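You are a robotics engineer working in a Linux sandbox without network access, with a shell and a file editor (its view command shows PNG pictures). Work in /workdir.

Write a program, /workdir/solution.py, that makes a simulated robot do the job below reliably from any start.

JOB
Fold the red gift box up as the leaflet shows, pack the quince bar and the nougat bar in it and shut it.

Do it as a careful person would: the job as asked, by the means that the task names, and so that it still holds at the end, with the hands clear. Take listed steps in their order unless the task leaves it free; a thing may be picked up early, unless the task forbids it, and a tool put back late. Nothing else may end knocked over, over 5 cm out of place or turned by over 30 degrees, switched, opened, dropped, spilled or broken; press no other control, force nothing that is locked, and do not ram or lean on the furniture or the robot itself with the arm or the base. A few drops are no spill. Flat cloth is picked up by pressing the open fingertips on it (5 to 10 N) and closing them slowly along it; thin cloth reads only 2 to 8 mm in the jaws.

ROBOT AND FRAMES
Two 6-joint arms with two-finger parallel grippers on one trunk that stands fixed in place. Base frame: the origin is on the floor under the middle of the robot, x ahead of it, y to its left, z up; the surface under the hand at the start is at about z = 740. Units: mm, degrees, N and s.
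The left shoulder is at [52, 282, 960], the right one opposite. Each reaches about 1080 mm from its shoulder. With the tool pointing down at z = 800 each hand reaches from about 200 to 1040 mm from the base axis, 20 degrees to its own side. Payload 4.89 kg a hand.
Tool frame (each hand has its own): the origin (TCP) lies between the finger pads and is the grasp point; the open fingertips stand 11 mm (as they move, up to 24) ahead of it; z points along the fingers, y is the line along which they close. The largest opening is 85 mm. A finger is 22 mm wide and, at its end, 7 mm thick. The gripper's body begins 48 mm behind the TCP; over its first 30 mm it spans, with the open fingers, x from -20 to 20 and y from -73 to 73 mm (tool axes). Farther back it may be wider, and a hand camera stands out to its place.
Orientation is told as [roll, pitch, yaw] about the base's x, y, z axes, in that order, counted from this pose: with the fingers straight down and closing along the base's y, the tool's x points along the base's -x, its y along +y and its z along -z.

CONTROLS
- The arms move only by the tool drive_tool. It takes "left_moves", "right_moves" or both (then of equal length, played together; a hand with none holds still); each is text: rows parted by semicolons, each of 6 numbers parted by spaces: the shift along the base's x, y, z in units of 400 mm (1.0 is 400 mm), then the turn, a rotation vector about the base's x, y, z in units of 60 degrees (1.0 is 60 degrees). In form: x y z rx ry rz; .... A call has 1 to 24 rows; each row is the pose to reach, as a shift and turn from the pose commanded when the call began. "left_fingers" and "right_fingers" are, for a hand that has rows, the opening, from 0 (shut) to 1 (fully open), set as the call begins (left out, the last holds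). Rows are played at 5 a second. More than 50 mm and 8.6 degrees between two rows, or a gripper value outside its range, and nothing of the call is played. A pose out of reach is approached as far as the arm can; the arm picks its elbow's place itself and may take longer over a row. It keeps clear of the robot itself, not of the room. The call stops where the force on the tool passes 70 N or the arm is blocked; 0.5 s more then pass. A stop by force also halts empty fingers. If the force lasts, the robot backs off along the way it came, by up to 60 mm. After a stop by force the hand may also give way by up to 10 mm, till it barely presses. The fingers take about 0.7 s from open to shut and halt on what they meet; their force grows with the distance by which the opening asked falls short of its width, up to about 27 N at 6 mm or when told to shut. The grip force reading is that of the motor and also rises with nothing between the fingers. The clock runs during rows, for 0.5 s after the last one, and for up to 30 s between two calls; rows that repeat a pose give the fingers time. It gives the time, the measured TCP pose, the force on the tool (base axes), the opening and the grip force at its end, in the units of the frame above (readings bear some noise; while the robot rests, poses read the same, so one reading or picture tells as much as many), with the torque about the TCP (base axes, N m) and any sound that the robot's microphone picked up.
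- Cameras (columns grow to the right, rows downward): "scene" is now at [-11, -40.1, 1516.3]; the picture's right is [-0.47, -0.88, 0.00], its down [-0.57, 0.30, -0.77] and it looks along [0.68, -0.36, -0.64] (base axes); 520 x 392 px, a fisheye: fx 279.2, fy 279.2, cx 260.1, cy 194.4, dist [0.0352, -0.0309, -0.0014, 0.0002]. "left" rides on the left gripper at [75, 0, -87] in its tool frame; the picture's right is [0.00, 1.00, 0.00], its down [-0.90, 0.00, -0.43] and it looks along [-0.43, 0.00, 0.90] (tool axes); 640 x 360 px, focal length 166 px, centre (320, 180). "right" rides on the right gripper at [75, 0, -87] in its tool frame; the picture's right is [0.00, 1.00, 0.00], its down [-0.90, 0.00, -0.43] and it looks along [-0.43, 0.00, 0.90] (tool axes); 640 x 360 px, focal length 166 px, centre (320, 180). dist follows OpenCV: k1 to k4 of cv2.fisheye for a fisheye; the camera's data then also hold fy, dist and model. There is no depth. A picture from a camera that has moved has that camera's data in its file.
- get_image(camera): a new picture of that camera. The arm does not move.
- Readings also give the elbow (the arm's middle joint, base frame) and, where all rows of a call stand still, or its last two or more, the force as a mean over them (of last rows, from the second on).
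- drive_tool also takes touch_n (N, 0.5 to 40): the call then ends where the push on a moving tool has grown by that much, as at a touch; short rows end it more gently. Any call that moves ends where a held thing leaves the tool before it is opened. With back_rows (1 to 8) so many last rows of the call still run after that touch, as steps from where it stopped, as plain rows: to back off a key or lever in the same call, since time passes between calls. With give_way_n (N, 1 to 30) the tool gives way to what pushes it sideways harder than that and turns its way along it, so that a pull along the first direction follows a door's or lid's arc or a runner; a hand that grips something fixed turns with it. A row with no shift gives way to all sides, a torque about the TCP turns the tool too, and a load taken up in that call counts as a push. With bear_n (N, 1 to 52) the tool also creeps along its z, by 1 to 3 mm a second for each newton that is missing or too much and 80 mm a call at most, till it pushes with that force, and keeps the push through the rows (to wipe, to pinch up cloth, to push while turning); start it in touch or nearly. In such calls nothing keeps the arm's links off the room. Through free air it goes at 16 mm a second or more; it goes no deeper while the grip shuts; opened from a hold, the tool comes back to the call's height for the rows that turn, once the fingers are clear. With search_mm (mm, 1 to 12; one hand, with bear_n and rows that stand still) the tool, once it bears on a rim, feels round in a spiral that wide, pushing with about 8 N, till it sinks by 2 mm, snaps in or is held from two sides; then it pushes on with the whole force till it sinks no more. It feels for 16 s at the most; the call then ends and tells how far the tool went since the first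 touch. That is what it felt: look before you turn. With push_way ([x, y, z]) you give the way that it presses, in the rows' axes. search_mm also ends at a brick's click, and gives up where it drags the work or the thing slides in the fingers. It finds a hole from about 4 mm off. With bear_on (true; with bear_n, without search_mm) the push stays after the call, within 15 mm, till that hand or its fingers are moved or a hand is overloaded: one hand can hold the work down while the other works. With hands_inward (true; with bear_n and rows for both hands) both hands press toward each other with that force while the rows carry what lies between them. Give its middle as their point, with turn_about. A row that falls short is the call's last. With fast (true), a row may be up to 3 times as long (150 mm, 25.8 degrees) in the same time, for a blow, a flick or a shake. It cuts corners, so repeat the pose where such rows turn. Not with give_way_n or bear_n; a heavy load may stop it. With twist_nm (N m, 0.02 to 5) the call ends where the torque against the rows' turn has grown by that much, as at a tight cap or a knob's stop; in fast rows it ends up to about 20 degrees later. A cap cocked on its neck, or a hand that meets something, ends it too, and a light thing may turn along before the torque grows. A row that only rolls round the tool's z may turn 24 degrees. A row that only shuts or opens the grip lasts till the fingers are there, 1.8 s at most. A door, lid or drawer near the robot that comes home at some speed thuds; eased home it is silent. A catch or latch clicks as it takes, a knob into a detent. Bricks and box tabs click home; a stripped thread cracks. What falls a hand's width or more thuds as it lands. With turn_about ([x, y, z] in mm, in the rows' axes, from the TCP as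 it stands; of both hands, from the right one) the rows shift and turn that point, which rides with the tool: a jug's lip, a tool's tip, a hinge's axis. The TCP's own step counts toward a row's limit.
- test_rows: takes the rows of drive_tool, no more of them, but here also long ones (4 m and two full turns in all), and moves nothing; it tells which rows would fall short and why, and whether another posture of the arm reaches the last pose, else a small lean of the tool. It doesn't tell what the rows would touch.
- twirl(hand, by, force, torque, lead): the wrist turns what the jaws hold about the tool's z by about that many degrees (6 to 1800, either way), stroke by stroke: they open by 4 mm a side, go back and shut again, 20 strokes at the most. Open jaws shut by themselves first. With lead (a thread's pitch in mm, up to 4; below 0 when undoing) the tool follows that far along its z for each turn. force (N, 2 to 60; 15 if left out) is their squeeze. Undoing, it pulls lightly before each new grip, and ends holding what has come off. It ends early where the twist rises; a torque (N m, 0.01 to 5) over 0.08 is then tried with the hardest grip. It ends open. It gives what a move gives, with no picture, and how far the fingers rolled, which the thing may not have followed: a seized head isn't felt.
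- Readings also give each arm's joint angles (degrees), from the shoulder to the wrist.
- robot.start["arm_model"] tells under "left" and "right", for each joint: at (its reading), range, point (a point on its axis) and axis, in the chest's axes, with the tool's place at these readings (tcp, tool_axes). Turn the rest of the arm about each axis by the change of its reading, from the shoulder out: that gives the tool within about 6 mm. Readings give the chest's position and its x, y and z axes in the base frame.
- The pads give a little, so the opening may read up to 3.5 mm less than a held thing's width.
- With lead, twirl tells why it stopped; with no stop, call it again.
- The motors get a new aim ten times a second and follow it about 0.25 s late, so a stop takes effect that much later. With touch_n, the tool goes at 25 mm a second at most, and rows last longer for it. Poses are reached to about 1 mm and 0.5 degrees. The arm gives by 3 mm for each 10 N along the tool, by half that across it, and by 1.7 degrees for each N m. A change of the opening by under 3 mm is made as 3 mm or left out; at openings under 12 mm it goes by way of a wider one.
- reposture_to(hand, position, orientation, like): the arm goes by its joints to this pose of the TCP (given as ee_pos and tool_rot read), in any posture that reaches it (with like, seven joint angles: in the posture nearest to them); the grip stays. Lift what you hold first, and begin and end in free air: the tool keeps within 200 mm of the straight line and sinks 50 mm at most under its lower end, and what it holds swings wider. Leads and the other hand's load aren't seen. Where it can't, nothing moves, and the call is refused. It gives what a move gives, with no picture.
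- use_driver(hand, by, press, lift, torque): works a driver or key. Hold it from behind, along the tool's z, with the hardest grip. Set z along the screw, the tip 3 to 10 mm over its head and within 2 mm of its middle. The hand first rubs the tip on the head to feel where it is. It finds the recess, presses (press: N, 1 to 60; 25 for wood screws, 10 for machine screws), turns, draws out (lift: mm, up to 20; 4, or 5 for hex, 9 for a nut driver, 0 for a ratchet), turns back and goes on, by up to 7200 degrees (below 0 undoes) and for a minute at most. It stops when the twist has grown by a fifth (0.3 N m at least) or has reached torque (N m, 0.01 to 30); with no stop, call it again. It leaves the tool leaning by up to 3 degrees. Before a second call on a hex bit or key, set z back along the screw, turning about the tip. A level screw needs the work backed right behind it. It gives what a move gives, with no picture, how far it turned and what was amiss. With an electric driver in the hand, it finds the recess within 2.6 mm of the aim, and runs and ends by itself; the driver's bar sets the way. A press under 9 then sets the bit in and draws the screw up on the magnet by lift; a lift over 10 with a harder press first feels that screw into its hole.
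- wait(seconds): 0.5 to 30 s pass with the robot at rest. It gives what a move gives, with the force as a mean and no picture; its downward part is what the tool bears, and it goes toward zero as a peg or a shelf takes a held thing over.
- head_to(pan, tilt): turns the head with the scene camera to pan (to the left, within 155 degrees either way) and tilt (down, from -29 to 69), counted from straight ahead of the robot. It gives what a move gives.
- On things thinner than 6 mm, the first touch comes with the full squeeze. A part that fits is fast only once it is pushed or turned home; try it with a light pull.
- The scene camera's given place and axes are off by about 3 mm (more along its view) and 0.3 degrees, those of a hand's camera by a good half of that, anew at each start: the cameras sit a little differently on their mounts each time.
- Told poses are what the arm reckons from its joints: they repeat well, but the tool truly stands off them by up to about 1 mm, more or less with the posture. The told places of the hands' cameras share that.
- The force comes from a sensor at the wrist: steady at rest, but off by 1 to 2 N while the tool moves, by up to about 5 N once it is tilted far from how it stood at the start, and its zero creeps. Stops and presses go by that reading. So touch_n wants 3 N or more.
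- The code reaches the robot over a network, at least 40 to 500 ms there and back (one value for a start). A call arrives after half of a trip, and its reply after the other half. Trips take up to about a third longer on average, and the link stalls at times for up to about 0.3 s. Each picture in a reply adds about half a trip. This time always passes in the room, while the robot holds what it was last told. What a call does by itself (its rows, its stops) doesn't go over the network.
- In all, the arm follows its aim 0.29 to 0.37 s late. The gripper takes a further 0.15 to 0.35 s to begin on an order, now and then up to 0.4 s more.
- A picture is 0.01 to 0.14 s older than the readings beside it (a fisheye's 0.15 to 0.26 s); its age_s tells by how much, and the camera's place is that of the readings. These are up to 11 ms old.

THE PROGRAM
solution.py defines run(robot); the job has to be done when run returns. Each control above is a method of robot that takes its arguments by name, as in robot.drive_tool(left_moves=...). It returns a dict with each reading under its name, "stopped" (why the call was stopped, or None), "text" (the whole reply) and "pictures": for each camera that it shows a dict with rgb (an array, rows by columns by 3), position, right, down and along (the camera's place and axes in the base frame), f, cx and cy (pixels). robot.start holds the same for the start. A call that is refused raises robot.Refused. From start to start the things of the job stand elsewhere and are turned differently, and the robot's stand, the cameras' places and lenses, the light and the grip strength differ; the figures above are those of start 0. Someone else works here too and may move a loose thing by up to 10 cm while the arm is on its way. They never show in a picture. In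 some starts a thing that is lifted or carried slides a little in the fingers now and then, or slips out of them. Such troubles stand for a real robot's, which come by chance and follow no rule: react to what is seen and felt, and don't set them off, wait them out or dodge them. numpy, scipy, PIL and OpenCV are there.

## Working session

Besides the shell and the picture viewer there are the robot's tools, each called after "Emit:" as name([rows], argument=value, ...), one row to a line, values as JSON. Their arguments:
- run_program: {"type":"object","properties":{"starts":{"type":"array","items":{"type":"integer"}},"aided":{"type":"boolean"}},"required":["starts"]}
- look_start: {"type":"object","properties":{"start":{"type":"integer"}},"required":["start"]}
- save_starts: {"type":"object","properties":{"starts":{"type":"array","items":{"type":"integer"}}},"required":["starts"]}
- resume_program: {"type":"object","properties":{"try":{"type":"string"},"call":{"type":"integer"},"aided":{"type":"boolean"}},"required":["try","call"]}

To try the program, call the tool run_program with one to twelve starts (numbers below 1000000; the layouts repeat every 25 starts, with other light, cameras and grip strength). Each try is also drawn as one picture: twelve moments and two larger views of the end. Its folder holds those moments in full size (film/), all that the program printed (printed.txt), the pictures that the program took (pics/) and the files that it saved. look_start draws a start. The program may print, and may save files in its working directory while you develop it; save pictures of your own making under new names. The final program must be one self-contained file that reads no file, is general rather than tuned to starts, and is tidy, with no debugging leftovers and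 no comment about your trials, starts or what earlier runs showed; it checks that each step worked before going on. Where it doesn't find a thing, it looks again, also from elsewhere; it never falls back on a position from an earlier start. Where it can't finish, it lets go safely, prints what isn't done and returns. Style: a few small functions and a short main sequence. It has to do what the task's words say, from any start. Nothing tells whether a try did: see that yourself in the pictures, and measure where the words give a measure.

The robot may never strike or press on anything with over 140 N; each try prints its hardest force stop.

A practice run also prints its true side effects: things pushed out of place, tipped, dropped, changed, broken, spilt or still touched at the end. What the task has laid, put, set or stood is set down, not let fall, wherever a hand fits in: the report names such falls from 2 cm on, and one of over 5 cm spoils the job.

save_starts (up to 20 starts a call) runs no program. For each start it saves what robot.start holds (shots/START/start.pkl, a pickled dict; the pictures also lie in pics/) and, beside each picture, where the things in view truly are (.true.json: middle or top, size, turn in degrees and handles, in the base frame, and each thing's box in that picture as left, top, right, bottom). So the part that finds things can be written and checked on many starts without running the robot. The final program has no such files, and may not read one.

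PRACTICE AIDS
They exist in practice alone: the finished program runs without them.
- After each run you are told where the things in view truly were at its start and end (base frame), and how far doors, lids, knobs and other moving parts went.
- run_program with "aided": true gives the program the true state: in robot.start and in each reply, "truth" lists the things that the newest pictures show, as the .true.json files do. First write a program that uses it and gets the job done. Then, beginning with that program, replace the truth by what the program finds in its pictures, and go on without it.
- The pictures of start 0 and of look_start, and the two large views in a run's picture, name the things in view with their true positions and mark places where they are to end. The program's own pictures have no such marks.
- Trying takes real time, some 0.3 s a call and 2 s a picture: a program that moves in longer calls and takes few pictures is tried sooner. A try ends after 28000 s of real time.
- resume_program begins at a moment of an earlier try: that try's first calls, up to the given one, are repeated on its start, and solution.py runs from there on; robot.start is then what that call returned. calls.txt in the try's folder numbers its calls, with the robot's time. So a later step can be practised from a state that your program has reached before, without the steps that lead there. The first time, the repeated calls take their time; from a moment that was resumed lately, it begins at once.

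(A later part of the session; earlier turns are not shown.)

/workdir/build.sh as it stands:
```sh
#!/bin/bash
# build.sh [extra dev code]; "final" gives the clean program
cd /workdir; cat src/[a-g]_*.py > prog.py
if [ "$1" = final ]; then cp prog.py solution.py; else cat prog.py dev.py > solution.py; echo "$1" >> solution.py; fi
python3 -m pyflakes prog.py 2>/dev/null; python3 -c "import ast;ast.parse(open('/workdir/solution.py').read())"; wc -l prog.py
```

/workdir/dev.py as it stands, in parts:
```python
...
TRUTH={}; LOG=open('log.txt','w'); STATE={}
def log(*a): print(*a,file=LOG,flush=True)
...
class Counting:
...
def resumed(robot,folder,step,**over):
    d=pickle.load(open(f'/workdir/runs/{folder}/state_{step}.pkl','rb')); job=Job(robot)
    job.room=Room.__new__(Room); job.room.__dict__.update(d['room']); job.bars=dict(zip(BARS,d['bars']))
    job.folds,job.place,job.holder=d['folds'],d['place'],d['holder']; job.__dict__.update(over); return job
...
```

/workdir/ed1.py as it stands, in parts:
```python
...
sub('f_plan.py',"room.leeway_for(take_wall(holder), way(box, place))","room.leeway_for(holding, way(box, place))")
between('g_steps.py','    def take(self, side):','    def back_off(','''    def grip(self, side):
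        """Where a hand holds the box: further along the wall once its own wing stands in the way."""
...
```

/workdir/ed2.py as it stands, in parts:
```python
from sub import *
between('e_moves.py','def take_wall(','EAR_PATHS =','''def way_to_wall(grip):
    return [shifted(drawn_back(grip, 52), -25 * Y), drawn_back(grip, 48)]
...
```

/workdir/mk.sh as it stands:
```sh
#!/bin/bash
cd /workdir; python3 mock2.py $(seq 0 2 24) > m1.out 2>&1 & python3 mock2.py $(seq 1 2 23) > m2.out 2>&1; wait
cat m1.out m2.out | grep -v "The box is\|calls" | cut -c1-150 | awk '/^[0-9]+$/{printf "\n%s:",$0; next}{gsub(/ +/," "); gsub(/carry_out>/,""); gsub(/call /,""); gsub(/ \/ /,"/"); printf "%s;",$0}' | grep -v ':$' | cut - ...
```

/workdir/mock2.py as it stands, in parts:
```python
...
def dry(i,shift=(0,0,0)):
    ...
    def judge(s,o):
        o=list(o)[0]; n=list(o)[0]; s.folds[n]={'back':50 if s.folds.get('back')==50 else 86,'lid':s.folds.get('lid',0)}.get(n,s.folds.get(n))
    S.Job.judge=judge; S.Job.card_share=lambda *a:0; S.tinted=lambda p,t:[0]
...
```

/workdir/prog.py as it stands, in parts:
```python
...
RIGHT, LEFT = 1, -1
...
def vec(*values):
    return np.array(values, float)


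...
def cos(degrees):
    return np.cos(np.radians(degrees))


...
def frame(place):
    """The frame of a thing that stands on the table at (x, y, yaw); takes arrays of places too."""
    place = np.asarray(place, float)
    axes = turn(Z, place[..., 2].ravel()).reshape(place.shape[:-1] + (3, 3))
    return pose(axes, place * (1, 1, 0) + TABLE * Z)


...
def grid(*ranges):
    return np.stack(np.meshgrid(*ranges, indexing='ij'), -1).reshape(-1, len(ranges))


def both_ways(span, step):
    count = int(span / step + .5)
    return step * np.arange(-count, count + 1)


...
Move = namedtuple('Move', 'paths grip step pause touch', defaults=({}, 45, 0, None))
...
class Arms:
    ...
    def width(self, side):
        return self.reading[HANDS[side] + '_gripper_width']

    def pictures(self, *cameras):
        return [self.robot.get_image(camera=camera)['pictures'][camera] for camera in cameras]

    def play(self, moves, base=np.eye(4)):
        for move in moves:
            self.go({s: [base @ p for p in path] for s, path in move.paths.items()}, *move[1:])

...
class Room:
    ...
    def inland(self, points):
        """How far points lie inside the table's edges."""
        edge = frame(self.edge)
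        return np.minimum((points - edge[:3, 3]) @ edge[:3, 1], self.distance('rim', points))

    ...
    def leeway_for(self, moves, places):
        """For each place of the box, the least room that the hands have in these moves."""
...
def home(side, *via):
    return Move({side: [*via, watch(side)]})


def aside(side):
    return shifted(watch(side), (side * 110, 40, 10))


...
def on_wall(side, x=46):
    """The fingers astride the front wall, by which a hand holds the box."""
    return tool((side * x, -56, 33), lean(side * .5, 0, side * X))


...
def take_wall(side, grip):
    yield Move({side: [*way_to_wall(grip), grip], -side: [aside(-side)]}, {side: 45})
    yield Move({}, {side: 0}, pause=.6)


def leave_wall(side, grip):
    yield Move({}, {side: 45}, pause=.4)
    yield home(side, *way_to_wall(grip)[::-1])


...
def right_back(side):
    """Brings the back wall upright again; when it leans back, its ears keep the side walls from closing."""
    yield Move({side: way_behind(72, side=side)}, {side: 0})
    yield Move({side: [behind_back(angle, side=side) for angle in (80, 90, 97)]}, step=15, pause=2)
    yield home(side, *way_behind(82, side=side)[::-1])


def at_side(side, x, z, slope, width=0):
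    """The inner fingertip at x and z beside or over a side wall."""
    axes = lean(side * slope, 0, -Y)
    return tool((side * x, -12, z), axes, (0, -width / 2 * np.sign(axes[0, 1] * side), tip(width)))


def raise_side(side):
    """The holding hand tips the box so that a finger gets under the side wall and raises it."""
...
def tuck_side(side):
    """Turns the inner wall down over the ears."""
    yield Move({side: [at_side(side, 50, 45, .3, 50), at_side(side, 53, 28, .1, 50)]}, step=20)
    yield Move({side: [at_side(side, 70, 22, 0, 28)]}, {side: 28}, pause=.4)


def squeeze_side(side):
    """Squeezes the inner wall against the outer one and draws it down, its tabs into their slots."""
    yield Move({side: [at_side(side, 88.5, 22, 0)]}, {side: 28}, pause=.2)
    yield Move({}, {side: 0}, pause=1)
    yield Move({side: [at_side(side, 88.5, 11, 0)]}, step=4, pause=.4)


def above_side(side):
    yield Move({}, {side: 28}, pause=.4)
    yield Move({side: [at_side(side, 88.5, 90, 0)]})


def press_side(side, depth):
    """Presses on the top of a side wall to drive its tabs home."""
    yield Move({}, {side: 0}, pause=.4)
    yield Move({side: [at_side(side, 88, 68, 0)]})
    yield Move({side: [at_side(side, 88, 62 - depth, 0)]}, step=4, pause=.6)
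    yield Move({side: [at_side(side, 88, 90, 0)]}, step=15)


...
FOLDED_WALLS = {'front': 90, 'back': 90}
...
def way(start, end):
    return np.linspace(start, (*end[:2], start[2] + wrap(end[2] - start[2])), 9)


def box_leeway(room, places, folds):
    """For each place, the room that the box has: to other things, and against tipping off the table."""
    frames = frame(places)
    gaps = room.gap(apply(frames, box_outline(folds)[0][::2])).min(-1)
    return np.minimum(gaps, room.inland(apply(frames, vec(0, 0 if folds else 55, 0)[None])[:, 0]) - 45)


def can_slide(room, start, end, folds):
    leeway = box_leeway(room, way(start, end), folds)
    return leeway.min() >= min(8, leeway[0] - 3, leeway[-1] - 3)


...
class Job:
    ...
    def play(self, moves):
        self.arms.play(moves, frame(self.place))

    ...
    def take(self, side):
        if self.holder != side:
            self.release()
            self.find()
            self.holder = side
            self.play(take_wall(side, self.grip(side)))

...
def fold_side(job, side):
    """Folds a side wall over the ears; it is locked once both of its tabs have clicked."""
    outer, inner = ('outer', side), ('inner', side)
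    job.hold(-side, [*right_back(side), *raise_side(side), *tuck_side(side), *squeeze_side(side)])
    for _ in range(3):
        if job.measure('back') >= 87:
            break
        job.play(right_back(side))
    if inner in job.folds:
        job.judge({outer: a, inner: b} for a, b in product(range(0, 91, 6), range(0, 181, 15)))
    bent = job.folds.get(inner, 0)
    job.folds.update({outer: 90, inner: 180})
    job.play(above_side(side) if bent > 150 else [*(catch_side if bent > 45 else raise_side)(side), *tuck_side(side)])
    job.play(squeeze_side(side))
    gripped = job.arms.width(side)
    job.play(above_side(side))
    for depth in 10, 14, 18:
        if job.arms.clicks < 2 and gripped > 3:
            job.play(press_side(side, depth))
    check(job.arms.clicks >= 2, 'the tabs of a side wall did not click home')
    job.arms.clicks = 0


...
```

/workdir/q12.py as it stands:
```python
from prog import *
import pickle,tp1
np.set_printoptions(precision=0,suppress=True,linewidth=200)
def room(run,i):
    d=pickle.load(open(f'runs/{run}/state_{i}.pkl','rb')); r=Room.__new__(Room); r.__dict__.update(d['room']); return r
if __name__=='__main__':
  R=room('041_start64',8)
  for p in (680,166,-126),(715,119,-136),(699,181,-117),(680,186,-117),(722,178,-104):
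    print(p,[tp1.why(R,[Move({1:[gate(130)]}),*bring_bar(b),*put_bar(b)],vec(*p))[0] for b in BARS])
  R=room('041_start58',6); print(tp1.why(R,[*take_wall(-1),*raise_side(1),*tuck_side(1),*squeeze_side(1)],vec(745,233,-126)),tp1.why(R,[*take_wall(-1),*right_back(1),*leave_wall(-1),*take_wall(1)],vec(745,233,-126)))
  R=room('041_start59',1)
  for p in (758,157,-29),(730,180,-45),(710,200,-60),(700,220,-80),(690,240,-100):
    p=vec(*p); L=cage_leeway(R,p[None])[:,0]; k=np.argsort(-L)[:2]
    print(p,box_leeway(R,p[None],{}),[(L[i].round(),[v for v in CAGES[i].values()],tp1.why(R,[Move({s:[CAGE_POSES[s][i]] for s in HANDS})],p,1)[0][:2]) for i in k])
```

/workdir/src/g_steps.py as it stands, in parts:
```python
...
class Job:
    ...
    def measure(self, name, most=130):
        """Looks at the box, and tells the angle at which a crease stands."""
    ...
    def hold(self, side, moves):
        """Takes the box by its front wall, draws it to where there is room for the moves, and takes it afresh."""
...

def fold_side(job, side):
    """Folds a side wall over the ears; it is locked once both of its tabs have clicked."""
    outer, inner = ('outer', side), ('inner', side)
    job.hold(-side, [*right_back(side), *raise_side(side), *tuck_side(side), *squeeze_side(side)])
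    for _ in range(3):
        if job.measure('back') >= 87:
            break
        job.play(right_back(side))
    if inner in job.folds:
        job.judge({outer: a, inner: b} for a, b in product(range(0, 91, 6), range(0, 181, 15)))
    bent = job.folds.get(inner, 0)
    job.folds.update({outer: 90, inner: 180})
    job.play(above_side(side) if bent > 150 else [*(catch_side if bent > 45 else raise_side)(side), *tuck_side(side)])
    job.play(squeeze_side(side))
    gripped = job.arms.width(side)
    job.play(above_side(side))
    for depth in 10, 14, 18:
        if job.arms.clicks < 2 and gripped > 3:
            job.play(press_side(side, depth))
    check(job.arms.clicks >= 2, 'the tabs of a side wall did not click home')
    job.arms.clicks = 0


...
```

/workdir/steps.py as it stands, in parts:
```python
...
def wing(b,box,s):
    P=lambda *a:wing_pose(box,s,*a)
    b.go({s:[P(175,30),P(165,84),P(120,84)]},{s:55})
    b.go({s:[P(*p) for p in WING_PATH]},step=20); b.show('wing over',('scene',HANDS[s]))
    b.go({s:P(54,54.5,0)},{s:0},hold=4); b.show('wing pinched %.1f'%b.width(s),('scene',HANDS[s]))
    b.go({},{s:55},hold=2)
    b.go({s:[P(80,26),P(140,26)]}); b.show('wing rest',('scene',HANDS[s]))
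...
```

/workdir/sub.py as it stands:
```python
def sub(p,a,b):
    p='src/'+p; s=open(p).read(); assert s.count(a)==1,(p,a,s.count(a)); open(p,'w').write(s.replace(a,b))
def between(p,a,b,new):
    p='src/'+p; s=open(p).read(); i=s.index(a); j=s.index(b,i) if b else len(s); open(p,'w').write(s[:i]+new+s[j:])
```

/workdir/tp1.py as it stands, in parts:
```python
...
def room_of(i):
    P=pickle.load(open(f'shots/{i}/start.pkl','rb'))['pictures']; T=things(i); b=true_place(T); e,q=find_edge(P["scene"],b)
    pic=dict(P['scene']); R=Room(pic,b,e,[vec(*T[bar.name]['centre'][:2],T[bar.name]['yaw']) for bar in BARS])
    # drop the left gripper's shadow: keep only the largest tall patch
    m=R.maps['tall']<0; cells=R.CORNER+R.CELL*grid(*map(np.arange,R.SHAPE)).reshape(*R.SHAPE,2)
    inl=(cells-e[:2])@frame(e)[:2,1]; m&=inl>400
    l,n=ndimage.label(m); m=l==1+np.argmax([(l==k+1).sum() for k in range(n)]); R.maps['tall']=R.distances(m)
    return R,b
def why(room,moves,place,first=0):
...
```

Emit:
resume_program(try="runs/045_start86", call=231, aided=true)

```text
start 86: the program ran to its end; ended at 512 s after 44 calls; force stops 0; side effects: gift box front is still touched; picture: runs/050_start86/film.png
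truly, at the start (base frame, mm): red gift box middle [703.0, 223.0, 741.0], turned -128.0 degrees; quince bar middle [506.0, -113.0, 757.0], turned 9.0 degrees; red gift box inside top [706.0, 220.0, 742.0], turned -128.0 degrees; nougat bar middle [497.0, -29.0, 756.0], turned 2.0 degrees; sweets board middle [502.0, -71.0, 744.0], turned 6.0 degrees; red gift box left front ear middle [707.0, 364.0, 741.0], turned to -0.0 degrees (shut 90.0, open 0.0); red gift box right inner wall middle [588.0, 77.0, 741.0], turned to 0.0 degrees (shut 90.0, open 0.0); red gift box front wall middle [636.0, 276.0, 741.0], turned to 0.0 degrees (shut 90.0, open 0.0); red gift box right wall top middle [608.0, 102.0, 741.0], turned to 0.0 degrees (shut 90.0, open 0.0); red gift box left outer wall middle [778.0, 318.0, 741.0], turned to -0.0 degrees (shut 90.0, open 0.0); red gift box left wall top middle [798.0, 343.0, 741.0], turned to 0.0 degrees (shut 90.0, open 0.0); red gift box right back ear middle [699.0, 82.0, 741.0], turned to 0.0 degrees (shut 90.0, open 0.0); red gift box left inner wall middle [818.0, 368.0, 741.0], turned to 0.0 degrees (shut 90.0, open 0.0); red gift box right outer wall middle [628.0, 128.0, 741.0], turned to -0.0 degrees (shut 90.0, open 0.0); red gift box right lid wing middle [773.0, 33.0, 741.0], turned to 0.0 degrees (shut 90.0, open 0.0); red gift box right front ear middle [567.0, 186.0, 741.0], turned to -0.0 degrees (shut 90.0, open 0.0)
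truly, at the end (base frame, mm): red gift box middle [747.0, 260.0, 741.0], turned -115.0 degrees; quince bar middle [506.0, -113.0, 757.0], turned 9.0 degrees; red gift box inside top [750.0, 259.0, 742.0], turned -115.0 degrees; nougat bar middle [497.0, -29.0, 756.0], turned 2.0 degrees; red gift box right wall top middle [709.0, 180.0, 802.0], turned to 73.2 degrees (shut 90.0, open 0.0); red gift box front wall middle [696.0, 284.0, 771.0], turned to 90.2 degrees (shut 90.0, open 0.0); red gift box left wall top middle [784.0, 341.0, 801.0], turned to 90.1 degrees (shut 90.0, open 0.0); red gift box left inner wall middle [783.0, 338.0, 772.0], turned to 90.0 degrees (shut 90.0, open 0.0); red gift box left outer wall middle [785.0, 343.0, 771.0], turned to 89.6 degrees (shut 90.0, open 0.0); red gift box right lid wing middle [759.0, 138.0, 857.0], turned to 0.0 degrees (shut 90.0, open 0.0); red gift box right inner wall middle [710.0, 183.0, 773.0], turned to 105.6 degrees (shut 90.0, open 0.0); red gift box right outer wall middle [708.0, 178.0, 771.0], turned to 89.7 degrees (shut 90.0, open 0.0); red gift box left back ear middle [814.0, 327.0, 771.0], turned to 89.5 degrees (shut 90.0, open 0.0); red gift box lid middle [804.0, 234.0, 856.0], turned to -1.3 degrees (shut 90.0, open 0.0); red gift box back wall middle [799.0, 236.0, 771.0], turned to 87.1 degrees (shut 90.0, open 0.0); red gift box left lid wing middle [848.0, 329.0, 857.0], turned to 0.0 degrees (shut 90.0, open 0.0)
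truly, parts that move: red gift box left front ear turns from 90 (shut) to 0 (open) degrees: -0 at the start, -0 to 89.5 on the way, 89.5 at the end; red gift box right inner wall turns from 90 (shut) to 0 (open) degrees: 0 at the start, 0 to 107.6 on the way, 105.6 at the end; red gift box front wall turns from 90 (shut) to 0 (open) degrees: 0 at the start, 0 to 90.3 on the way, 90.2 at the end; red gift box right wall top turns from 90 (shut) to 0 (open) degrees: 0 at the start, 0 to 73.5 on the way, 73.2 at the end; red gift box left outer wall turns from 90 (shut) to 0 (open) degrees: -0 at the start, -0 to 89.6 on the way, 89.6 at the end; red gift box left wall top turns from 90 (shut) to 0 (open) degrees: 0 at the start, 0 to 90.1 on the way, 90.1 at the end; red gift box right back ear turns from 90 (shut) to 0 (open) degrees: 0 at the start, 0 to 0 on the way, 0 at the end; red gift box left inner wall turns from 90 (shut) to 0 (open) degrees: 0 at the start, 0 to 90.1 on the way, 90 at the end
```

```bash
cd /workdir && cut -c1-200 runs/050_start86/log.txt; cat m1.out m2.out | grep -c . ; cat mk.out | cut -c1-900
```

```text
  t464 at [ 748.  262. -115.] moved 3 q0.39 err [-2.4  1.1  0.2] bw=91 fw=90 liw=90 low=90 lwt=90 riw=105 row=90 rwt=73
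   in 89.7 73.3 104.8 bw 86.4 fw 90.2 R [ 1. -1.  1.] 0.0 L [-1.  1.  1.]
   >> 481.2 right hand out of reach, approached as far as the arm can: row 4 (row 4: joint 3 at its end (1 is at the shoulder); short by 5.0 mm and 0.0 degrees)
   y40 89.6 73.3 104.8 bw 84.4 fw 90.1 R [-0. -2.  0.] 0.0 L [-0.  1.  1.]
   >> 482.3 right hand out of reach, approached as far as the arm can: row 1 (row 1: joint 3 at its end (1 is at the shoulder); short by 6.0 mm and 0.0 degrees)
   y44 89.6 73.3 104.7 bw 84.2 fw 90.1 R [ 0. -1.  0.] 0.0 L [-1.  2.  1.]
   >> 483.4 right hand out of reach, approached as far as the arm can: row 1 (row 1: joint 3 at its end (1 is at the shoulder); short by 8.0 mm and 1.0 degrees)
   y48 89.6 73.3 104.7 bw 84.2 fw 90.0 R [ 1. -1.  1.] 0.0 L [-0.  2.  1.]
   out 89.6 73.3 104.6 bw 86.9 fw 90.2 R [ 0. -0.  0.] 0.0 L [-1.  1.  1.]
   p101 89.6 73.3 104.5 bw 86.9 fw 90.2 R [ 1. -0.  0.] 0.0 L [-0.  0.  1.]
   p102 90.3 73.3 104.4 bw 87.0 fw 90.2 R [ 2.  1. 19.] 0.0 L [-2.  1.  1.]
   p103 89.6 73.5 104.2 bw 87.0 fw 90.2 R [ 1.  0. -0.] 0.0 L [-1.  1.  1.]
   ab1 89.6 73.4 104.2 bw 87.0 fw 90.2 R [ 1.  0. -0.] 28.0 L [-0.  1.  1.]
   sq1 90.1 72.7 107.6 bw 87.1 fw 90.3 R [3. 0. 1.] 6.5 L [-4. -0.  0.]
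   sq2 90.3 72.8 107.4 bw 87.1 fw 90.3 R [ 6. -1. 19.] 6.5 L [-4.  0.  0.]
   above1 89.7 73.1 105.8 bw 87.1 fw 90.3 R [ 0. -0. -1.] 28.0 L [-1. -0.  0.]
   p141 89.7 73.1 105.8 bw 87.1 fw 90.3 R [1. 0. 0.] 0.0 L [-2.  0.  0.]
   p142 90.4 73.2 105.7 bw 87.1 fw 90.2 R [ 5. -3. 27.] 0.0 L [-3.  1. -0.]
   p143 89.7 73.2 105.6 bw 87.1 fw 90.2 R [ 1.  0. -0.] 0.0 L [-1.  0.  0.]
99

4: 143 fold_side 18/18 (-14, 'rgap8'); 144 fold_side 1/14 (-7, 'rgap8'); 145 fold_side 1/19 (-4, 'rgap8'); 147 fold_side 18/18 (-14, 'rgap8'); 148 fold_side 1/14 (-7, 'rgap8'); 149 fold_side 1/19 (-4, 'rgap8'); 151 fold_side 18/18 (-14, 'rgap8'); 152 fold_side 1/14 (-7, 'rgap8'); 153 fold_side 1/19 (-4, 'rgap8'); 160 fold_side 1/3 (-8, 'rreach0'); 161 fold_side 1/2 (-3, 'rreach0'); 162 fold_side 1/6 (-3, 'rreach0'); 163 fold_side 1/5 (-3, 'rreach0'); 164 fold_side 1/3 (-2, 'rreach0'); 165 fold_s
5: 23 start_back_wall 8/8 (-6, 'rjoint2'); 24 start_back_wall 10/10 (2, 'rreach0'); 28 start_back_wall 6/14 (3, 'rgap2'); 37 crease_wall 7/8 (-2, 'rgap2'); 38 crease_wall 4/20 (-6, 'rjoint2');
```

```bash
cd /workdir && cat > e9.py <<'E'
def snap(job,tag):
    job.arms.pictures('right'); r=job.arms.reading; B=frame(job.place)[:3,:3]
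    g=lambda n:TRUTH.get(n,{}).get('now')
    o,t,i=g('right outer wall'),g('right wall top'),g('right inner wall')
    log('  ',tag,o,t,i,'tip %.2f'%(90.5+60.2*cos(o)+4.8*cos(o+t)+62*cos(o+t+i)),'R',np.round(r['right_ft_force']@B),r['right_gripper_width'],'L',np.round(r['left_ft_force']@B))
def run(robot):
    job=resumed(Counting(robot),'045_start86',7,holder=None); job.take(LEFT); s=RIGHT
    job.play(above_side(s)); job.play([Move({s:[at_side(s,76,90,0,28),at_side(s,76,9,0,28)]})]); snap(job,'in')
    for x in list(range(83,93))+[90,88,86,84,80]:
        job.play([Move({s:[at_side(s,x,9,0,28)]},step=.5)]); snap(job,'x%d'%x)
        if job.arms.clicks: return
    for name,moves in ('above',above_side(s)),('p14',press_side(s,14)):
        for i,m in enumerate(moves):
            job.play([m])
            if i: snap(job,name+str(i))
            if job.arms.clicks: return
E
./build.sh "$(cat e9.py)"
```

```text
1306 prog.py
```

Emit:
resume_program(try="runs/045_start86", call=231, aided=false)

```text
start 86: the program crashed; ended at 477 s after 9 calls; force stops 0; side effects: gift box front is still touched; picture: runs/051_start86/film.png
truly, at the start (base frame, mm): red gift box middle [703.0, 223.0, 741.0], turned -128.0 degrees; quince bar middle [506.0, -113.0, 757.0], turned 9.0 degrees; red gift box inside top [706.0, 220.0, 742.0], turned -128.0 degrees; nougat bar middle [497.0, -29.0, 756.0], turned 2.0 degrees; sweets board middle [502.0, -71.0, 744.0], turned 6.0 degrees; red gift box left front ear middle [707.0, 364.0, 741.0], turned to -0.0 degrees (shut 90.0, open 0.0); red gift box right inner wall middle [588.0, 77.0, 741.0], turned to 0.0 degrees (shut 90.0, open 0.0); red gift box front wall middle [636.0, 276.0, 741.0],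 turned to 0.0 degrees (shut 90.0, open 0.0); red gift box right wall top middle [608.0, 102.0, 741.0], turned to 0.0 degrees (shut 90.0, open 0.0); red gift box left outer wall middle [778.0, 318.0, 741.0], turned to -0.0 degrees (shut 90.0, open 0.0); red gift box left wall top middle [798.0, 343.0, 741.0], turned to 0.0 degrees (shut 90.0, open 0.0); red gift box right back ear middle [699.0, 82.0, 741.0], turned to 0.0 degrees (shut 90.0, open 0.0); red gift box left inner wall middle [818.0, 368.0, 741.0], turned to 0.0 degrees (shut 90.0, open 0.0); red gift box right outer wall middle [628.0, 128.0, 741.0], turned to -0.0 degrees (shut 90.0, open 0.0); red gift box right lid wing middle [773.0, 33.0, 741.0], turned to 0.0 degrees (shut 90.0, open 0.0); red gift box right front ear middle [567.0, 186.0, 741.0], turned to -0.0 degrees (shut 90.0, open 0.0)
truly, at the end (base frame, mm): red gift box middle [747.0, 260.0, 741.0], turned -115.0 degrees; quince bar middle [506.0, -113.0, 757.0], turned 9.0 degrees; red gift box inside top [750.0, 258.0, 742.0], turned -115.0 degrees; nougat bar middle [497.0, -29.0, 756.0], turned 2.0 degrees; red gift box right inner wall middle [711.0, 183.0, 773.0], turned to 104.9 degrees (shut 90.0, open 0.0); red gift box right outer wall middle [708.0, 178.0, 771.0], turned to 89.7 degrees (shut 90.0, open 0.0); red gift box right wall top middle [709.0, 180.0, 802.0], turned to 73.3 degrees (shut 90.0, open 0.0); red gift box front wall middle [696.0, 284.0, 771.0], turned to 90.3 degrees (shut 90.0, open 0.0); red gift box left wall top middle [784.0, 340.0, 801.0], turned to 90.1 degrees (shut 90.0, open 0.0); red gift box left inner wall middle [783.0, 338.0, 772.0], turned to 90.1 degrees (shut 90.0, open 0.0); red gift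 box left outer wall middle [785.0, 343.0, 771.0], turned to 89.6 degrees (shut 90.0, open 0.0); red gift box left back ear middle [812.0, 327.0, 769.0], turned to 89.5 degrees (shut 90.0, open 0.0); red gift box right lid wing middle [751.0, 142.0, 857.0], turned to 0.0 degrees (shut 90.0, open 0.0); red gift box back wall middle [797.0, 237.0, 771.0], turned to 91.1 degrees (shut 90.0, open 0.0); red gift box left lid wing middle [840.0, 332.0, 857.0], turned to 0.0 degrees (shut 90.0, open 0.0); red gift box lid middle [796.0, 237.0, 856.0], turned to -0.2 degrees (shut 90.0, open 0.0)
truly, parts that move: red gift box left front ear turns from 90 (shut) to 0 (open) degrees: -0 at the start, -0 to -0 on the way, -0 at the end; red gift box right inner wall turns from 90 (shut) to 0 (open) degrees: 0 at the start, 0 to 105.1 on the way, 104.9 at the end; red gift box front wall turns from 90 (shut) to 0 (open) degrees: 0 at the start, 0 to 90.3 on the way, 90.3 at the end; red gift box right wall top turns from 90 (shut) to 0 (open) degrees: 0 at the start, 0 to 73.3 on the way, 73.3 at the end; red gift box left outer wall turns from 90 (shut) to 0 (open) degrees: -0 at the start, -0 to 89.6 on the way, 89.6 at the end; red gift box left wall top turns from 90 (shut) to 0 (open) degrees: 0 at the start, 0 to 90.1 on the way, 90.1 at the end; red gift box right back ear turns from 90 (shut) to 0 (open) degrees: 0 at the start, 0 to 0 on the way, 0 at the end; red gift box left inner wall turns from 90 (shut) to 0 (open) degrees: 0 at the start, 0 to 90.1 on the way, 90.1 at the end
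AttributeError: 'NoneType' object has no attribute 'radians'

The above exception was the direct cause of the following exception:

Traceback (most recent call last):
  File "solution.py", line 1433, in run
    job.play(above_side(s)); job.play([Move({s:[at_side(s,76,90,0,28),at_side(s,76,9,0,28)]})]); snap(job,'in')
                                                                                                 ~~~~^^^^^^^^^^
  File "solution.py", line 1430, in snap
    log('  ',tag,o,t,i,'tip %.2f'%(90.5+60.2*cos(o)+4.8*cos(o+t)+62*cos(o+t+i)),'R',np.round(r['right_ft_force']@B),r['right_gripper_width'],'L',np.round(r['left_ft_force']@B))
                                             ~~~^^^
  File "solution.py", line 45, in cos
    return np.cos(np.radians(degrees))
                  ~~~~~~~~~~^^^^^^^^^
TypeError: loop of ufunc does not support argument 0 of type NoneType which has no callable radians method
```

Emit:
resume_program(try="runs/045_start86", call=231, aided=true)

```text
start 86: the program ran to its end; ended at 511 s after 48 calls; force stops 0; side effects: gift box front is still touched; gift box right roll is still touched; picture: runs/052_start86/film.png
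truly, at the start (base frame, mm): red gift box middle [703.0, 223.0, 741.0], turned -128.0 degrees; quince bar middle [506.0, -113.0, 757.0], turned 9.0 degrees; red gift box inside top [706.0, 220.0, 742.0], turned -128.0 degrees; nougat bar middle [497.0, -29.0, 756.0], turned 2.0 degrees; sweets board middle [502.0, -71.0, 744.0], turned 6.0 degrees; red gift box left front ear middle [707.0, 364.0, 741.0], turned to -0.0 degrees (shut 90.0, open 0.0); red gift box right inner wall middle [588.0, 77.0, 741.0], turned to 0.0 degrees (shut 90.0, open 0.0); red gift box front wall middle [636.0, 276.0, 741.0], turned to 0.0 degrees (shut 90.0, open 0.0); red gift box right wall top middle [608.0, 102.0, 741.0], turned to 0.0 degrees (shut 90.0, open 0.0); red gift box left outer wall middle [778.0, 318.0, 741.0], turned to -0.0 degrees (shut 90.0, open 0.0); red gift box left wall top middle [798.0, 343.0, 741.0], turned to 0.0 degrees (shut 90.0, open 0.0); red gift box right back ear middle [699.0, 82.0, 741.0], turned to 0.0 degrees (shut 90.0, open 0.0); red gift box left inner wall middle [818.0, 368.0, 741.0], turned to 0.0 degrees (shut 90.0, open 0.0); red gift box right outer wall middle [628.0, 128.0, 741.0], turned to -0.0 degrees (shut 90.0, open 0.0); red gift box right lid wing middle [773.0, 33.0, 741.0], turned to 0.0 degrees (shut 90.0, open 0.0); red gift box right front ear middle [567.0, 186.0, 741.0], turned to -0.0 degrees (shut 90.0, open 0.0)
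truly, at the end (base frame, mm): red gift box middle [747.0, 260.0, 741.0], turned -115.0 degrees; quince bar middle [506.0, -113.0, 757.0], turned 9.0 degrees; red gift box inside top [750.0, 259.0, 742.0], turned -115.0 degrees; nougat bar middle [497.0, -29.0, 756.0], turned 2.0 degrees; red gift box right wall top middle [710.0, 180.0, 801.0], turned to 96.0 degrees (shut 90.0, open 0.0); red gift box right inner wall middle [711.0, 182.0, 771.0], turned to 84.4 degrees (shut 90.0, open 0.0); red gift box right outer wall middle [709.0, 178.0, 771.0], turned to 90.4 degrees (shut 90.0, open 0.0); red gift box front wall middle [696.0, 284.0, 771.0], turned to 90.3 degrees (shut 90.0, open 0.0); red gift box left wall top middle [784.0, 341.0, 801.0], turned to 90.1 degrees (shut 90.0, open 0.0); red gift box left inner wall middle [783.0, 338.0, 772.0], turned to 90.0 degrees (shut 90.0, open 0.0); red gift box left outer wall middle [785.0, 343.0, 771.0], turned to 89.6 degrees (shut 90.0, open 0.0); red gift box right lid wing middle [752.0, 142.0, 857.0], turned to 0.0 degrees (shut 90.0, open 0.0); red gift box lid middle [796.0, 237.0, 856.0], turned to -0.2 degrees (shut 90.0, open 0.0); red gift box back wall middle [797.0, 237.0, 771.0], turned to 91.0 degrees (shut 90.0, open 0.0); red gift box left lid wing middle [840.0, 333.0, 858.0], turned to 0.0 degrees (shut 90.0, open 0.0); red gift box tuck flap middle [795.0, 238.0, 938.0], turned to -0.0 degrees (shut 90.0, open 0.0)
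truly, parts that move: red gift box left front ear turns from 90 (shut) to 0 (open) degrees: -0 at the start, -0 to -0 on the way, -0 at the end; red gift box right inner wall turns from 90 (shut) to 0 (open) degrees: 0 at the start, 0 to 105.1 on the way, 84.4 at the end; red gift box front wall turns from 90 (shut) to 0 (open) degrees: 0 at the start, 0 to 90.4 on the way, 90.3 at the end; red gift box right wall top turns from 90 (shut) to 0 (open) degrees: 0 at the start, 0 to 96 on the way, 96 at the end; red gift box left outer wall turns from 90 (shut) to 0 (open) degrees: -0 at the start, -0 to 89.6 on the way, 89.6 at the end; red gift box left wall top turns from 90 (shut) to 0 (open) degrees: 0 at the start, 0 to 90.1 on the way, 90.1 at the end; red gift box right back ear turns from 90 (shut) to 0 (open) degrees: 0 at the start, 0 to 0 on the way, 0 at the end; red gift box left inner wall turns from 90 (shut) to 0 (open) degrees: 0 at the start, 0 to 90.1 on the way, 90 at the end
```

```bash
cd /workdir && cut -c1-200 runs/052_start86/log.txt
```

```text
  t464 at [ 748.  262. -115.] moved 3 q0.39 err [-2.4  1.1  0.2] bw=91 fw=90 liw=90 low=90 lwt=90 riw=105 row=90 rwt=73
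   in 89.7 73.3 104.9 tip 83.95 R [ 0. -0.  0.] 27.5 L [-0.  1.  0.]
   x83 89.7 73.3 104.8 tip 83.84 R [ 0. -0.  0.] 27.5 L [0. 1. 0.]
   x84 89.7 73.3 104.7 tip 83.74 R [ 0. -0.  0.] 27.5 L [-0.  1.  0.]
   x85 89.7 73.3 104.7 tip 83.74 R [ 0. -0.  0.] 27.5 L [-0.  1.  0.]
   x86 89.7 74.2 103.9 tip 83.82 R [-1. -1.  0.] 27.5 L [1. 1. 0.]
   x87 89.7 74.3 103.9 tip 83.93 R [-2. -1. -0.] 28.0 L [2. 2. 1.]
   x88 89.7 74.2 104.0 tip 83.93 R [-3. -1. -0.] 28.0 L [3. 1. 1.]
   x89 89.8 75.6 104.7 tip 86.17 R [-2. -0. -1.] 28.0 L [2. 2. 1.]
   x90 89.7 76.0 104.3 tip 86.16 R [-3. -1. -0.] 28.0 L [3. 2. 1.]
   x91 89.7 76.2 104.1 tip 86.16 R [-4. -1. -0.] 28.5 L [4. 1. 1.]
   x92 89.7 76.5 103.8 tip 86.15 R [-6. -0. -0.] 28.5 L [5. 1. 1.]
   x90 89.7 76.7 103.6 tip 86.15 R [-3. -1. -0.] 28.0 L [3. 1. 1.]
   x88 89.7 77.0 103.3 tip 86.14 R [-1. -0. -0.] 28.0 L [ 1.  1. -0.]
   x86 89.6 78.8 100.4 tip 84.92 R [ 1. -0. -0.] 27.5 L [-0.  0.  0.]
   x84 89.6 79.2 100.0 tip 84.91 R [ 1. -0.  0.] 27.5 L [-0.  0. -0.]
   x80 89.6 79.6 99.6 tip 84.91 R [ 1. -0.  0.] 27.5 L [-0.  0.  0.]
   above1 89.6 79.9 99.4 tip 85.01 R [ 0.  0. -0.] 27.5 L [-1.  0.  0.]
   p141 89.6 80.0 99.2 tip 84.90 R [ 1. -0.  0.] 0.0 L [-1. -0.  0.]
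   >> 510.9 heard: click, click
   p142 90.4 96.0 84.4 tip 86.18 R [ 3. -3. 23.] 0.0 L [-2.  1.  0.]
```

```bash
cd /workdir && cat > ed3.py <<'E'
from sub import *
sub('e_moves.py','''def above_side(side):''','''def ease_side(side):
    """Eases the foot of the inner wall outwards with one finger, so that tabs that stand on the base sink in."""
    yield Move({}, {side: 28}, pause=.4)
    yield Move({side: [at_side(side, 80, 11, 0, 28)]})
    yield Move({side: [at_side(side, 91, 8, 0, 28)]}, step=1, pause=4)
    yield Move({side: [at_side(side, 80, 8, 0, 28)]}, step=.5)


def above_side(side):''')
sub('g_steps.py','''    gripped = job.arms.width(side)
    job.play(above_side(side))
    for depth in 10, 14, 18:
        if job.arms.clicks < 2 and gripped > 3:
            job.play(press_side(side, depth))
''','''    gripped = job.arms.width(side) > 3
    if job.arms.clicks < 2 and gripped:
        job.play(ease_side(side))
    job.play(above_side(side))
    for depth in 10, 15, 20:
        if job.arms.clicks < 2 and gripped:
            job.play(press_side(side, depth))
''')
E
python3 ed3.py; cat > e9.py <<'E'
VERBOSE=True
def run(robot):
    job=resumed(Counting(robot),'045_start86',7,holder=None); job.take(LEFT); s=RIGHT
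    job.hold=lambda *a:0
    fold_side(job,s)
E
./build.sh "$(cat e9.py)"; cat > q23.py <<'E'
import mock2,sys,tp1,prog as S
from prog import *
pb=S.plan_bench
def plan_bench(room,box,holding,moves):
    r=pb(room,box,holding,moves); print('bench',r,tp1.why(room,moves,r)[:2],'way',room.leeway_for(holding,way(box,r)).min().round(),flush=True); return r
S.plan_bench=plan_bench; mock2.LIMIT=-99
for i in sys.argv[1:]: mock2.dry(int(i))
E
python3 q23.py 4
```

```text
1316 prog.py
4
bench [ 764.  256. -104.] [(25, 'rgap2', 4), (33, 'rreach0', 7)] way 20.0
bench [764. 256. -94.] [(42, 'llid0', 8), (48, 'lreach0', 3)] way 57.0
bench [739. 206. -74.] [(28, 'lreach0', 3), (35, 'llid0', 15)] way 57.0
bench [ 789.  281. -124.] [(-14, 'rgap8', 3), (-8, 'rreach0', 12)] way 81.0
bench [739. 206. -64.] [(29, 'rreach0', 6), (57, 'rgap3', 17)] way 58.0
bench [764. 281. -84.] [(23, 'ljoint4', 3), (50, 'lreach0', 3)] way 57.0
bench [764. 281. -84.] [(70, 'rreach0', 0), (74, 'rgap3', 0)] way 70.0
bench [ 764.  281. -104.] [(35, 'rgap6', 3), (68, 'llid0', 0)] way 68.0
bench [714. 206. -64.] [(27, 'lreach0', 8), (39, 'llid0', 14)] way 68.0
The box is folded, packed and shut.
  calls 283 time 681
```

Emit:
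resume_program(try="runs/045_start86", call=231, aided=true)

```text
start 86: the program ran to its end; ended at 509 s after 27 calls; force stops 0; side effects: gift box front is still touched; picture: runs/053_start86/film.png
truly, at the start (base frame, mm): red gift box middle [703.0, 223.0, 741.0], turned -128.0 degrees; quince bar middle [506.0, -113.0, 757.0], turned 9.0 degrees; red gift box inside top [706.0, 220.0, 742.0], turned -128.0 degrees; nougat bar middle [497.0, -29.0, 756.0], turned 2.0 degrees; sweets board middle [502.0, -71.0, 744.0], turned 6.0 degrees; red gift box left front ear middle [707.0, 364.0, 741.0], turned to -0.0 degrees (shut 90.0, open 0.0); red gift box right inner wall middle [588.0, 77.0, 741.0], turned to 0.0 degrees (shut 90.0, open 0.0); red gift box front wall middle [636.0, 276.0, 741.0], turned to 0.0 degrees (shut 90.0, open 0.0); red gift box right wall top middle [608.0, 102.0, 741.0], turned to 0.0 degrees (shut 90.0, open 0.0); red gift box left outer wall middle [778.0, 318.0, 741.0], turned to -0.0 degrees (shut 90.0, open 0.0); red gift box left wall top middle [798.0, 343.0, 741.0], turned to 0.0 degrees (shut 90.0, open 0.0); red gift box right back ear middle [699.0, 82.0, 741.0], turned to 0.0 degrees (shut 90.0, open 0.0); red gift box left inner wall middle [818.0, 368.0, 741.0], turned to 0.0 degrees (shut 90.0, open 0.0); red gift box right outer wall middle [628.0, 128.0, 741.0], turned to -0.0 degrees (shut 90.0, open 0.0); red gift box right lid wing middle [773.0, 33.0, 741.0], turned to 0.0 degrees (shut 90.0, open 0.0); red gift box right front ear middle [567.0, 186.0, 741.0], turned to -0.0 degrees (shut 90.0, open 0.0)
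truly, at the end (base frame, mm): red gift box middle [747.0, 260.0, 741.0], turned -115.0 degrees; quince bar middle [506.0, -113.0, 757.0], turned 9.0 degrees; red gift box inside top [750.0, 258.0, 742.0], turned -115.0 degrees; nougat bar middle [497.0, -29.0, 756.0], turned 2.0 degrees; red gift box right wall top middle [709.0, 179.0, 801.0], turned to 91.1 degrees (shut 90.0, open 0.0); red gift box front wall middle [696.0, 284.0, 771.0], turned to 90.3 degrees (shut 90.0, open 0.0); red gift box left wall top middle [784.0, 341.0, 801.0], turned to 90.1 degrees (shut 90.0, open 0.0); red gift box left inner wall middle [783.0, 338.0, 772.0], turned to 90.0 degrees (shut 90.0, open 0.0); red gift box right lid wing middle [752.0, 142.0, 857.0], turned to 0.0 degrees (shut 90.0, open 0.0); red gift box left outer wall middle [785.0, 343.0, 771.0], turned to 89.6 degrees (shut 90.0, open 0.0); red gift box right inner wall middle [710.0, 182.0, 771.0], turned to 89.3 degrees (shut 90.0, open 0.0); red gift box right outer wall middle [708.0, 177.0, 771.0], turned to 89.6 degrees (shut 90.0, open 0.0); red gift box lid middle [796.0, 237.0, 856.0], turned to -0.2 degrees (shut 90.0, open 0.0); red gift box back wall middle [797.0, 237.0, 771.0], turned to 90.9 degrees (shut 90.0, open 0.0); red gift box left lid wing middle [840.0, 332.0, 857.0], turned to 0.0 degrees (shut 90.0, open 0.0); red gift box tuck flap middle [795.0, 238.0, 938.0], turned to -0.0 degrees (shut 90.0, open 0.0)
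truly, parts that move: red gift box left front ear turns from 90 (shut) to 0 (open) degrees: -0 at the start, -0 to -0 on the way, -0 at the end; red gift box right inner wall turns from 90 (shut) to 0 (open) degrees: 0 at the start, 0 to 107.6 on the way, 89.3 at the end; red gift box front wall turns from 90 (shut) to 0 (open) degrees: 0 at the start, 0 to 90.3 on the way, 90.3 at the end; red gift box right wall top turns from 90 (shut) to 0 (open) degrees: 0 at the start, 0 to 91.1 on the way, 91.1 at the end; red gift box left outer wall turns from 90 (shut) to 0 (open) degrees: -0 at the start, -0 to 89.6 on the way, 89.6 at the end; red gift box left wall top turns from 90 (shut) to 0 (open) degrees: 0 at the start, 0 to 90.1 on the way, 90.1 at the end; red gift box right back ear turns from 90 (shut) to 0 (open) degrees: 0 at the start, 0 to 0 on the way, 0 at the end; red gift box left inner wall turns from 90 (shut) to 0 (open) degrees: 0 at the start, 0 to 90.1 on the way, 90 at the end
```

```bash
cd /workdir && cut -c1-200 runs/053_start86/log.txt | tail -22
```

```text
    measure ('back', 90)
  t473 held q0.24 err [-2.   0.2  0.2] 
    measure (('outer', 1), 90) (('inner', 1), 180)
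  t473 held q0.24 err [-2.   0.2  0.2] 
   . t476 L [1. 0. 1.] 2.0 R [-4. -2. -0.] 27.5 
   . t478 L [1. 0. 0.] 2.0 R [ 0. -1.  0.] 27.5 
   . t480 L [0. 0. 0.] 2.0 R [-0. -1.  1.] 27.5 
   . t482 L [ 2.  4. -0.] 2.0 R [-1. -3.  1.] 6.5 riw=108
   . t484 L [3. 4. 0.] 2.0 R [-4. -6. 19.] 6.5 
   . t486 L [ 1.  0. -0.] 2.0 R [-0. -0.  0.] 28.0 riw=101 rwt=78
   . t487 L [ 1.  0. -0.] 2.0 R [-0. -0.  0.] 28.0 
   . t492 L [-0. -3. -0.] 2.0 R [1. 3. 1.] 28.8 riw=100 rwt=81
   . t495 L [-0. -3. -0.] 2.0 R [1. 3. 1.] 28.8 riw=99
   . t499 L [ 1.  0. -1.] 2.0 R [-0. -1.  0.] 28.0 riw=98
   . t501 L [ 1.  0. -1.] 2.0 R [-1. -1.  0.] 28.0 
   . t502 L [ 1.  0. -1.] 2.0 R [-1. -1.  0.] 28.0 
   . t503 L [ 1.  0. -0.] 2.0 R [-0. -0.  0.] 28.0 
   . t505 L [ 0.  0. -0.] 2.0 R [-0. -0. -0.] 0.0 
   . t506 L [ 0.  0. -0.] 2.0 R [-0. -1.  0.] 0.0 
   >> 508.0 heard: click, click
   . t508 L [ 2.  1. -0.] 2.0 R [-3. -2. 17.] 0.0 riw=89 rwt=91
   . t509 L [ 1.  0. -0.] 2.0 R [-0. -0.  0.] 0.0 
```

```bash
cd /workdir && cat > q24.py <<'E'
from q12 import *
R,b=tp1.room_of(4); box=vec(739,206,-74); side=LEFT; grip=on_wall(side); holding=list(take_wall(side,grip))
work=[*right_back(1), *raise_side(1), *tuck_side(1), *squeeze_side(1)]
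moves=[*holding,home(-side),*work,*leave_wall(side,grip),*take_wall(-side,on_wall(-side))]
places = box + grid(both_ways(250, 25), both_ways(250, 25), both_ways(70, 10))
places = places[(box_leeway(R, places, FOLDED_WALLS) > 15) & (R.inland(frame(places)[:, :3, 3]) > 95)]
for name,M in ('all',moves),('work',[*holding[:0],Move({side:[grip]}),*work]),('no back',[Move({side:[grip]}),*work[3:]]):
  L=R.leeway_for(M,places); print(name)
  for i in np.argsort(-L)[:4]: print(places[i],L[i].round(),tp1.why(R,M,places[i]),can_slide(R,box,places[i],FOLDED_WALLS),R.leeway_for(holding,way(box,places[i])).min().round())
E
python3 q24.py
```

```text
all
[ 764.  281. -124.] 7.0 [(7, 'rgap8', 3), (10, 'rreach0', 12), (33, 'pair6-13', 2)] False 81.0
[ 789.  231. -134.] 5.0 [(5, 'pair6-13', 2), (14, 'rgap2', 8), (26, 'rreach0', 12)] False 67.0
[ 764.  256. -124.] 4.0 [(7, 'rgap6', 3), (28, 'rreach0', 12), (35, 'rlid0', 15)] False 81.0
[ 764.  231. -134.] 2.0 [(2, 'pair6-13', 2), (14, 'rgap0', 7), (35, 'rlid0', 15)] False 66.0
work
[ 764.  281. -124.] 7.0 [(7, 'rgap8', 1), (10, 'rreach0', 10), (33, 'pair6-13', 0)] False 81.0
[ 789.  231. -134.] 5.0 [(5, 'pair6-13', 0), (14, 'rgap2', 6), (26, 'rreach0', 10)] False 67.0
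[ 764.  256. -124.] 4.0 [(7, 'rgap6', 1), (28, 'rreach0', 10), (35, 'rlid0', 13)] False 81.0
[ 764.  231. -134.] 2.0 [(2, 'pair6-13', 0), (14, 'rgap0', 5), (35, 'rlid0', 13)] False 66.0
no back
[789. 131. -94.] 35.0 [(35, 'rgap4', 2), (35, 'rlid0', 10), (68, 'rreach0', 7)] True 81.0
[789. 156. -94.] 35.0 [(35, 'rlid0', 10), (37, 'rgap6', 3), (54, 'rreach0', 7)] True 81.0
[789. 181. -94.] 35.0 [(35, 'rlid0', 10), (39, 'rgap6', 3), (39, 'rreach0', 7)] True 81.0
[ 814.  -19. -114.] 35.0 [(35, 'rlid0', 10), (46, 'rgap2', 10), (79, 'pair1-1', 7)] False 80.0
```

```bash
cd /workdir && cat > ed4.py <<'E'
from sub import *
between('g_steps.py','def fold_side(','    if inner in job.folds:','''def straighten_back(job, side, enough):
    for _ in range(3):
        if job.measure('back') >= enough:
            return
        job.hold(-side, right_back(side))
        job.play(right_back(side))


def fold_side(job, side):
    """Folds a side wall over the ears; it is locked once both of its tabs have clicked."""
    outer, inner = ('outer', side), ('inner', side)
    straighten_back(job, side, 85 if ('inner', -side) in job.folds else 87)
    job.hold(-side, [*raise_side(side), *tuck_side(side), *squeeze_side(side)])
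''')
sub('g_steps.py','''    if inner in job.folds:
''','''    if inner in job.folds:
        job.measure('back')
''')
E
python3 ed4.py; ./build.sh; sed -i "s/'back':50 if s.folds.get('back')==50 else 86/'back':50 if s.folds.get('back')==50 else 86/" mock2.py; ./mk.sh
```

```text
1322 prog.py

5: 29 start_back_wall 8/8 (-6, 'rjoint2'); 30 start_back_wall 10/10 (2, 'rreach0'); 34 start_back_wall 6/14 (3, 'rgap2'); 43 crease_wall 7/8 (-2, 'rgap2'); 44 crease_wall 4/20 (-6, 'rjoint2');
```

```bash
cd /workdir && python3 - <<'E'
from sub import *
sub('g_steps.py','''    if inner in job.folds:
        job.measure('back')
''','''    if inner in job.folds:
''')
E
./build.sh && grep -n "def fold_side" -A22 prog.py
```

```text
1321 prog.py
1156:def fold_side(job, side):
1157-    """Folds a side wall over the ears; it is locked once both of its tabs have clicked."""
1158-    outer, inner = ('outer', side), ('inner', side)
1159-    straighten_back(job, side, 85 if ('inner', -side) in job.folds else 87)
1160-    job.hold(-side, [*raise_side(side), *tuck_side(side), *squeeze_side(side)])
1161-    if inner in job.folds:
1162-        job.judge({outer: a, inner: b} for a, b in product(range(0, 91, 6), range(0, 181, 15)))
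1163-    bent = job.folds.get(inner, 0)
1164-    job.folds.update({outer: 90, inner: 180})
1165-    job.play(above_side(side) if bent > 150 else [*(catch_side if bent > 45 else raise_side)(side), *tuck_side(side)])
1166-    job.play(squeeze_side(side))
1167-    gripped = job.arms.width(side) > 3
1168-    if job.arms.clicks < 2 and gripped:
1169-        job.play(ease_side(side))
1170-    job.play(above_side(side))
1171-    for depth in 10, 15, 20:
1172-        if job.arms.clicks < 2 and gripped:
1173-            job.play(press_side(side, depth))
1174-    check(job.arms.clicks >= 2, 'the tabs of a side wall did not click home')
1175-    job.arms.clicks = 0
1176-
1177-
1178-def see_bar(job, bar, guess, floor, span):
```

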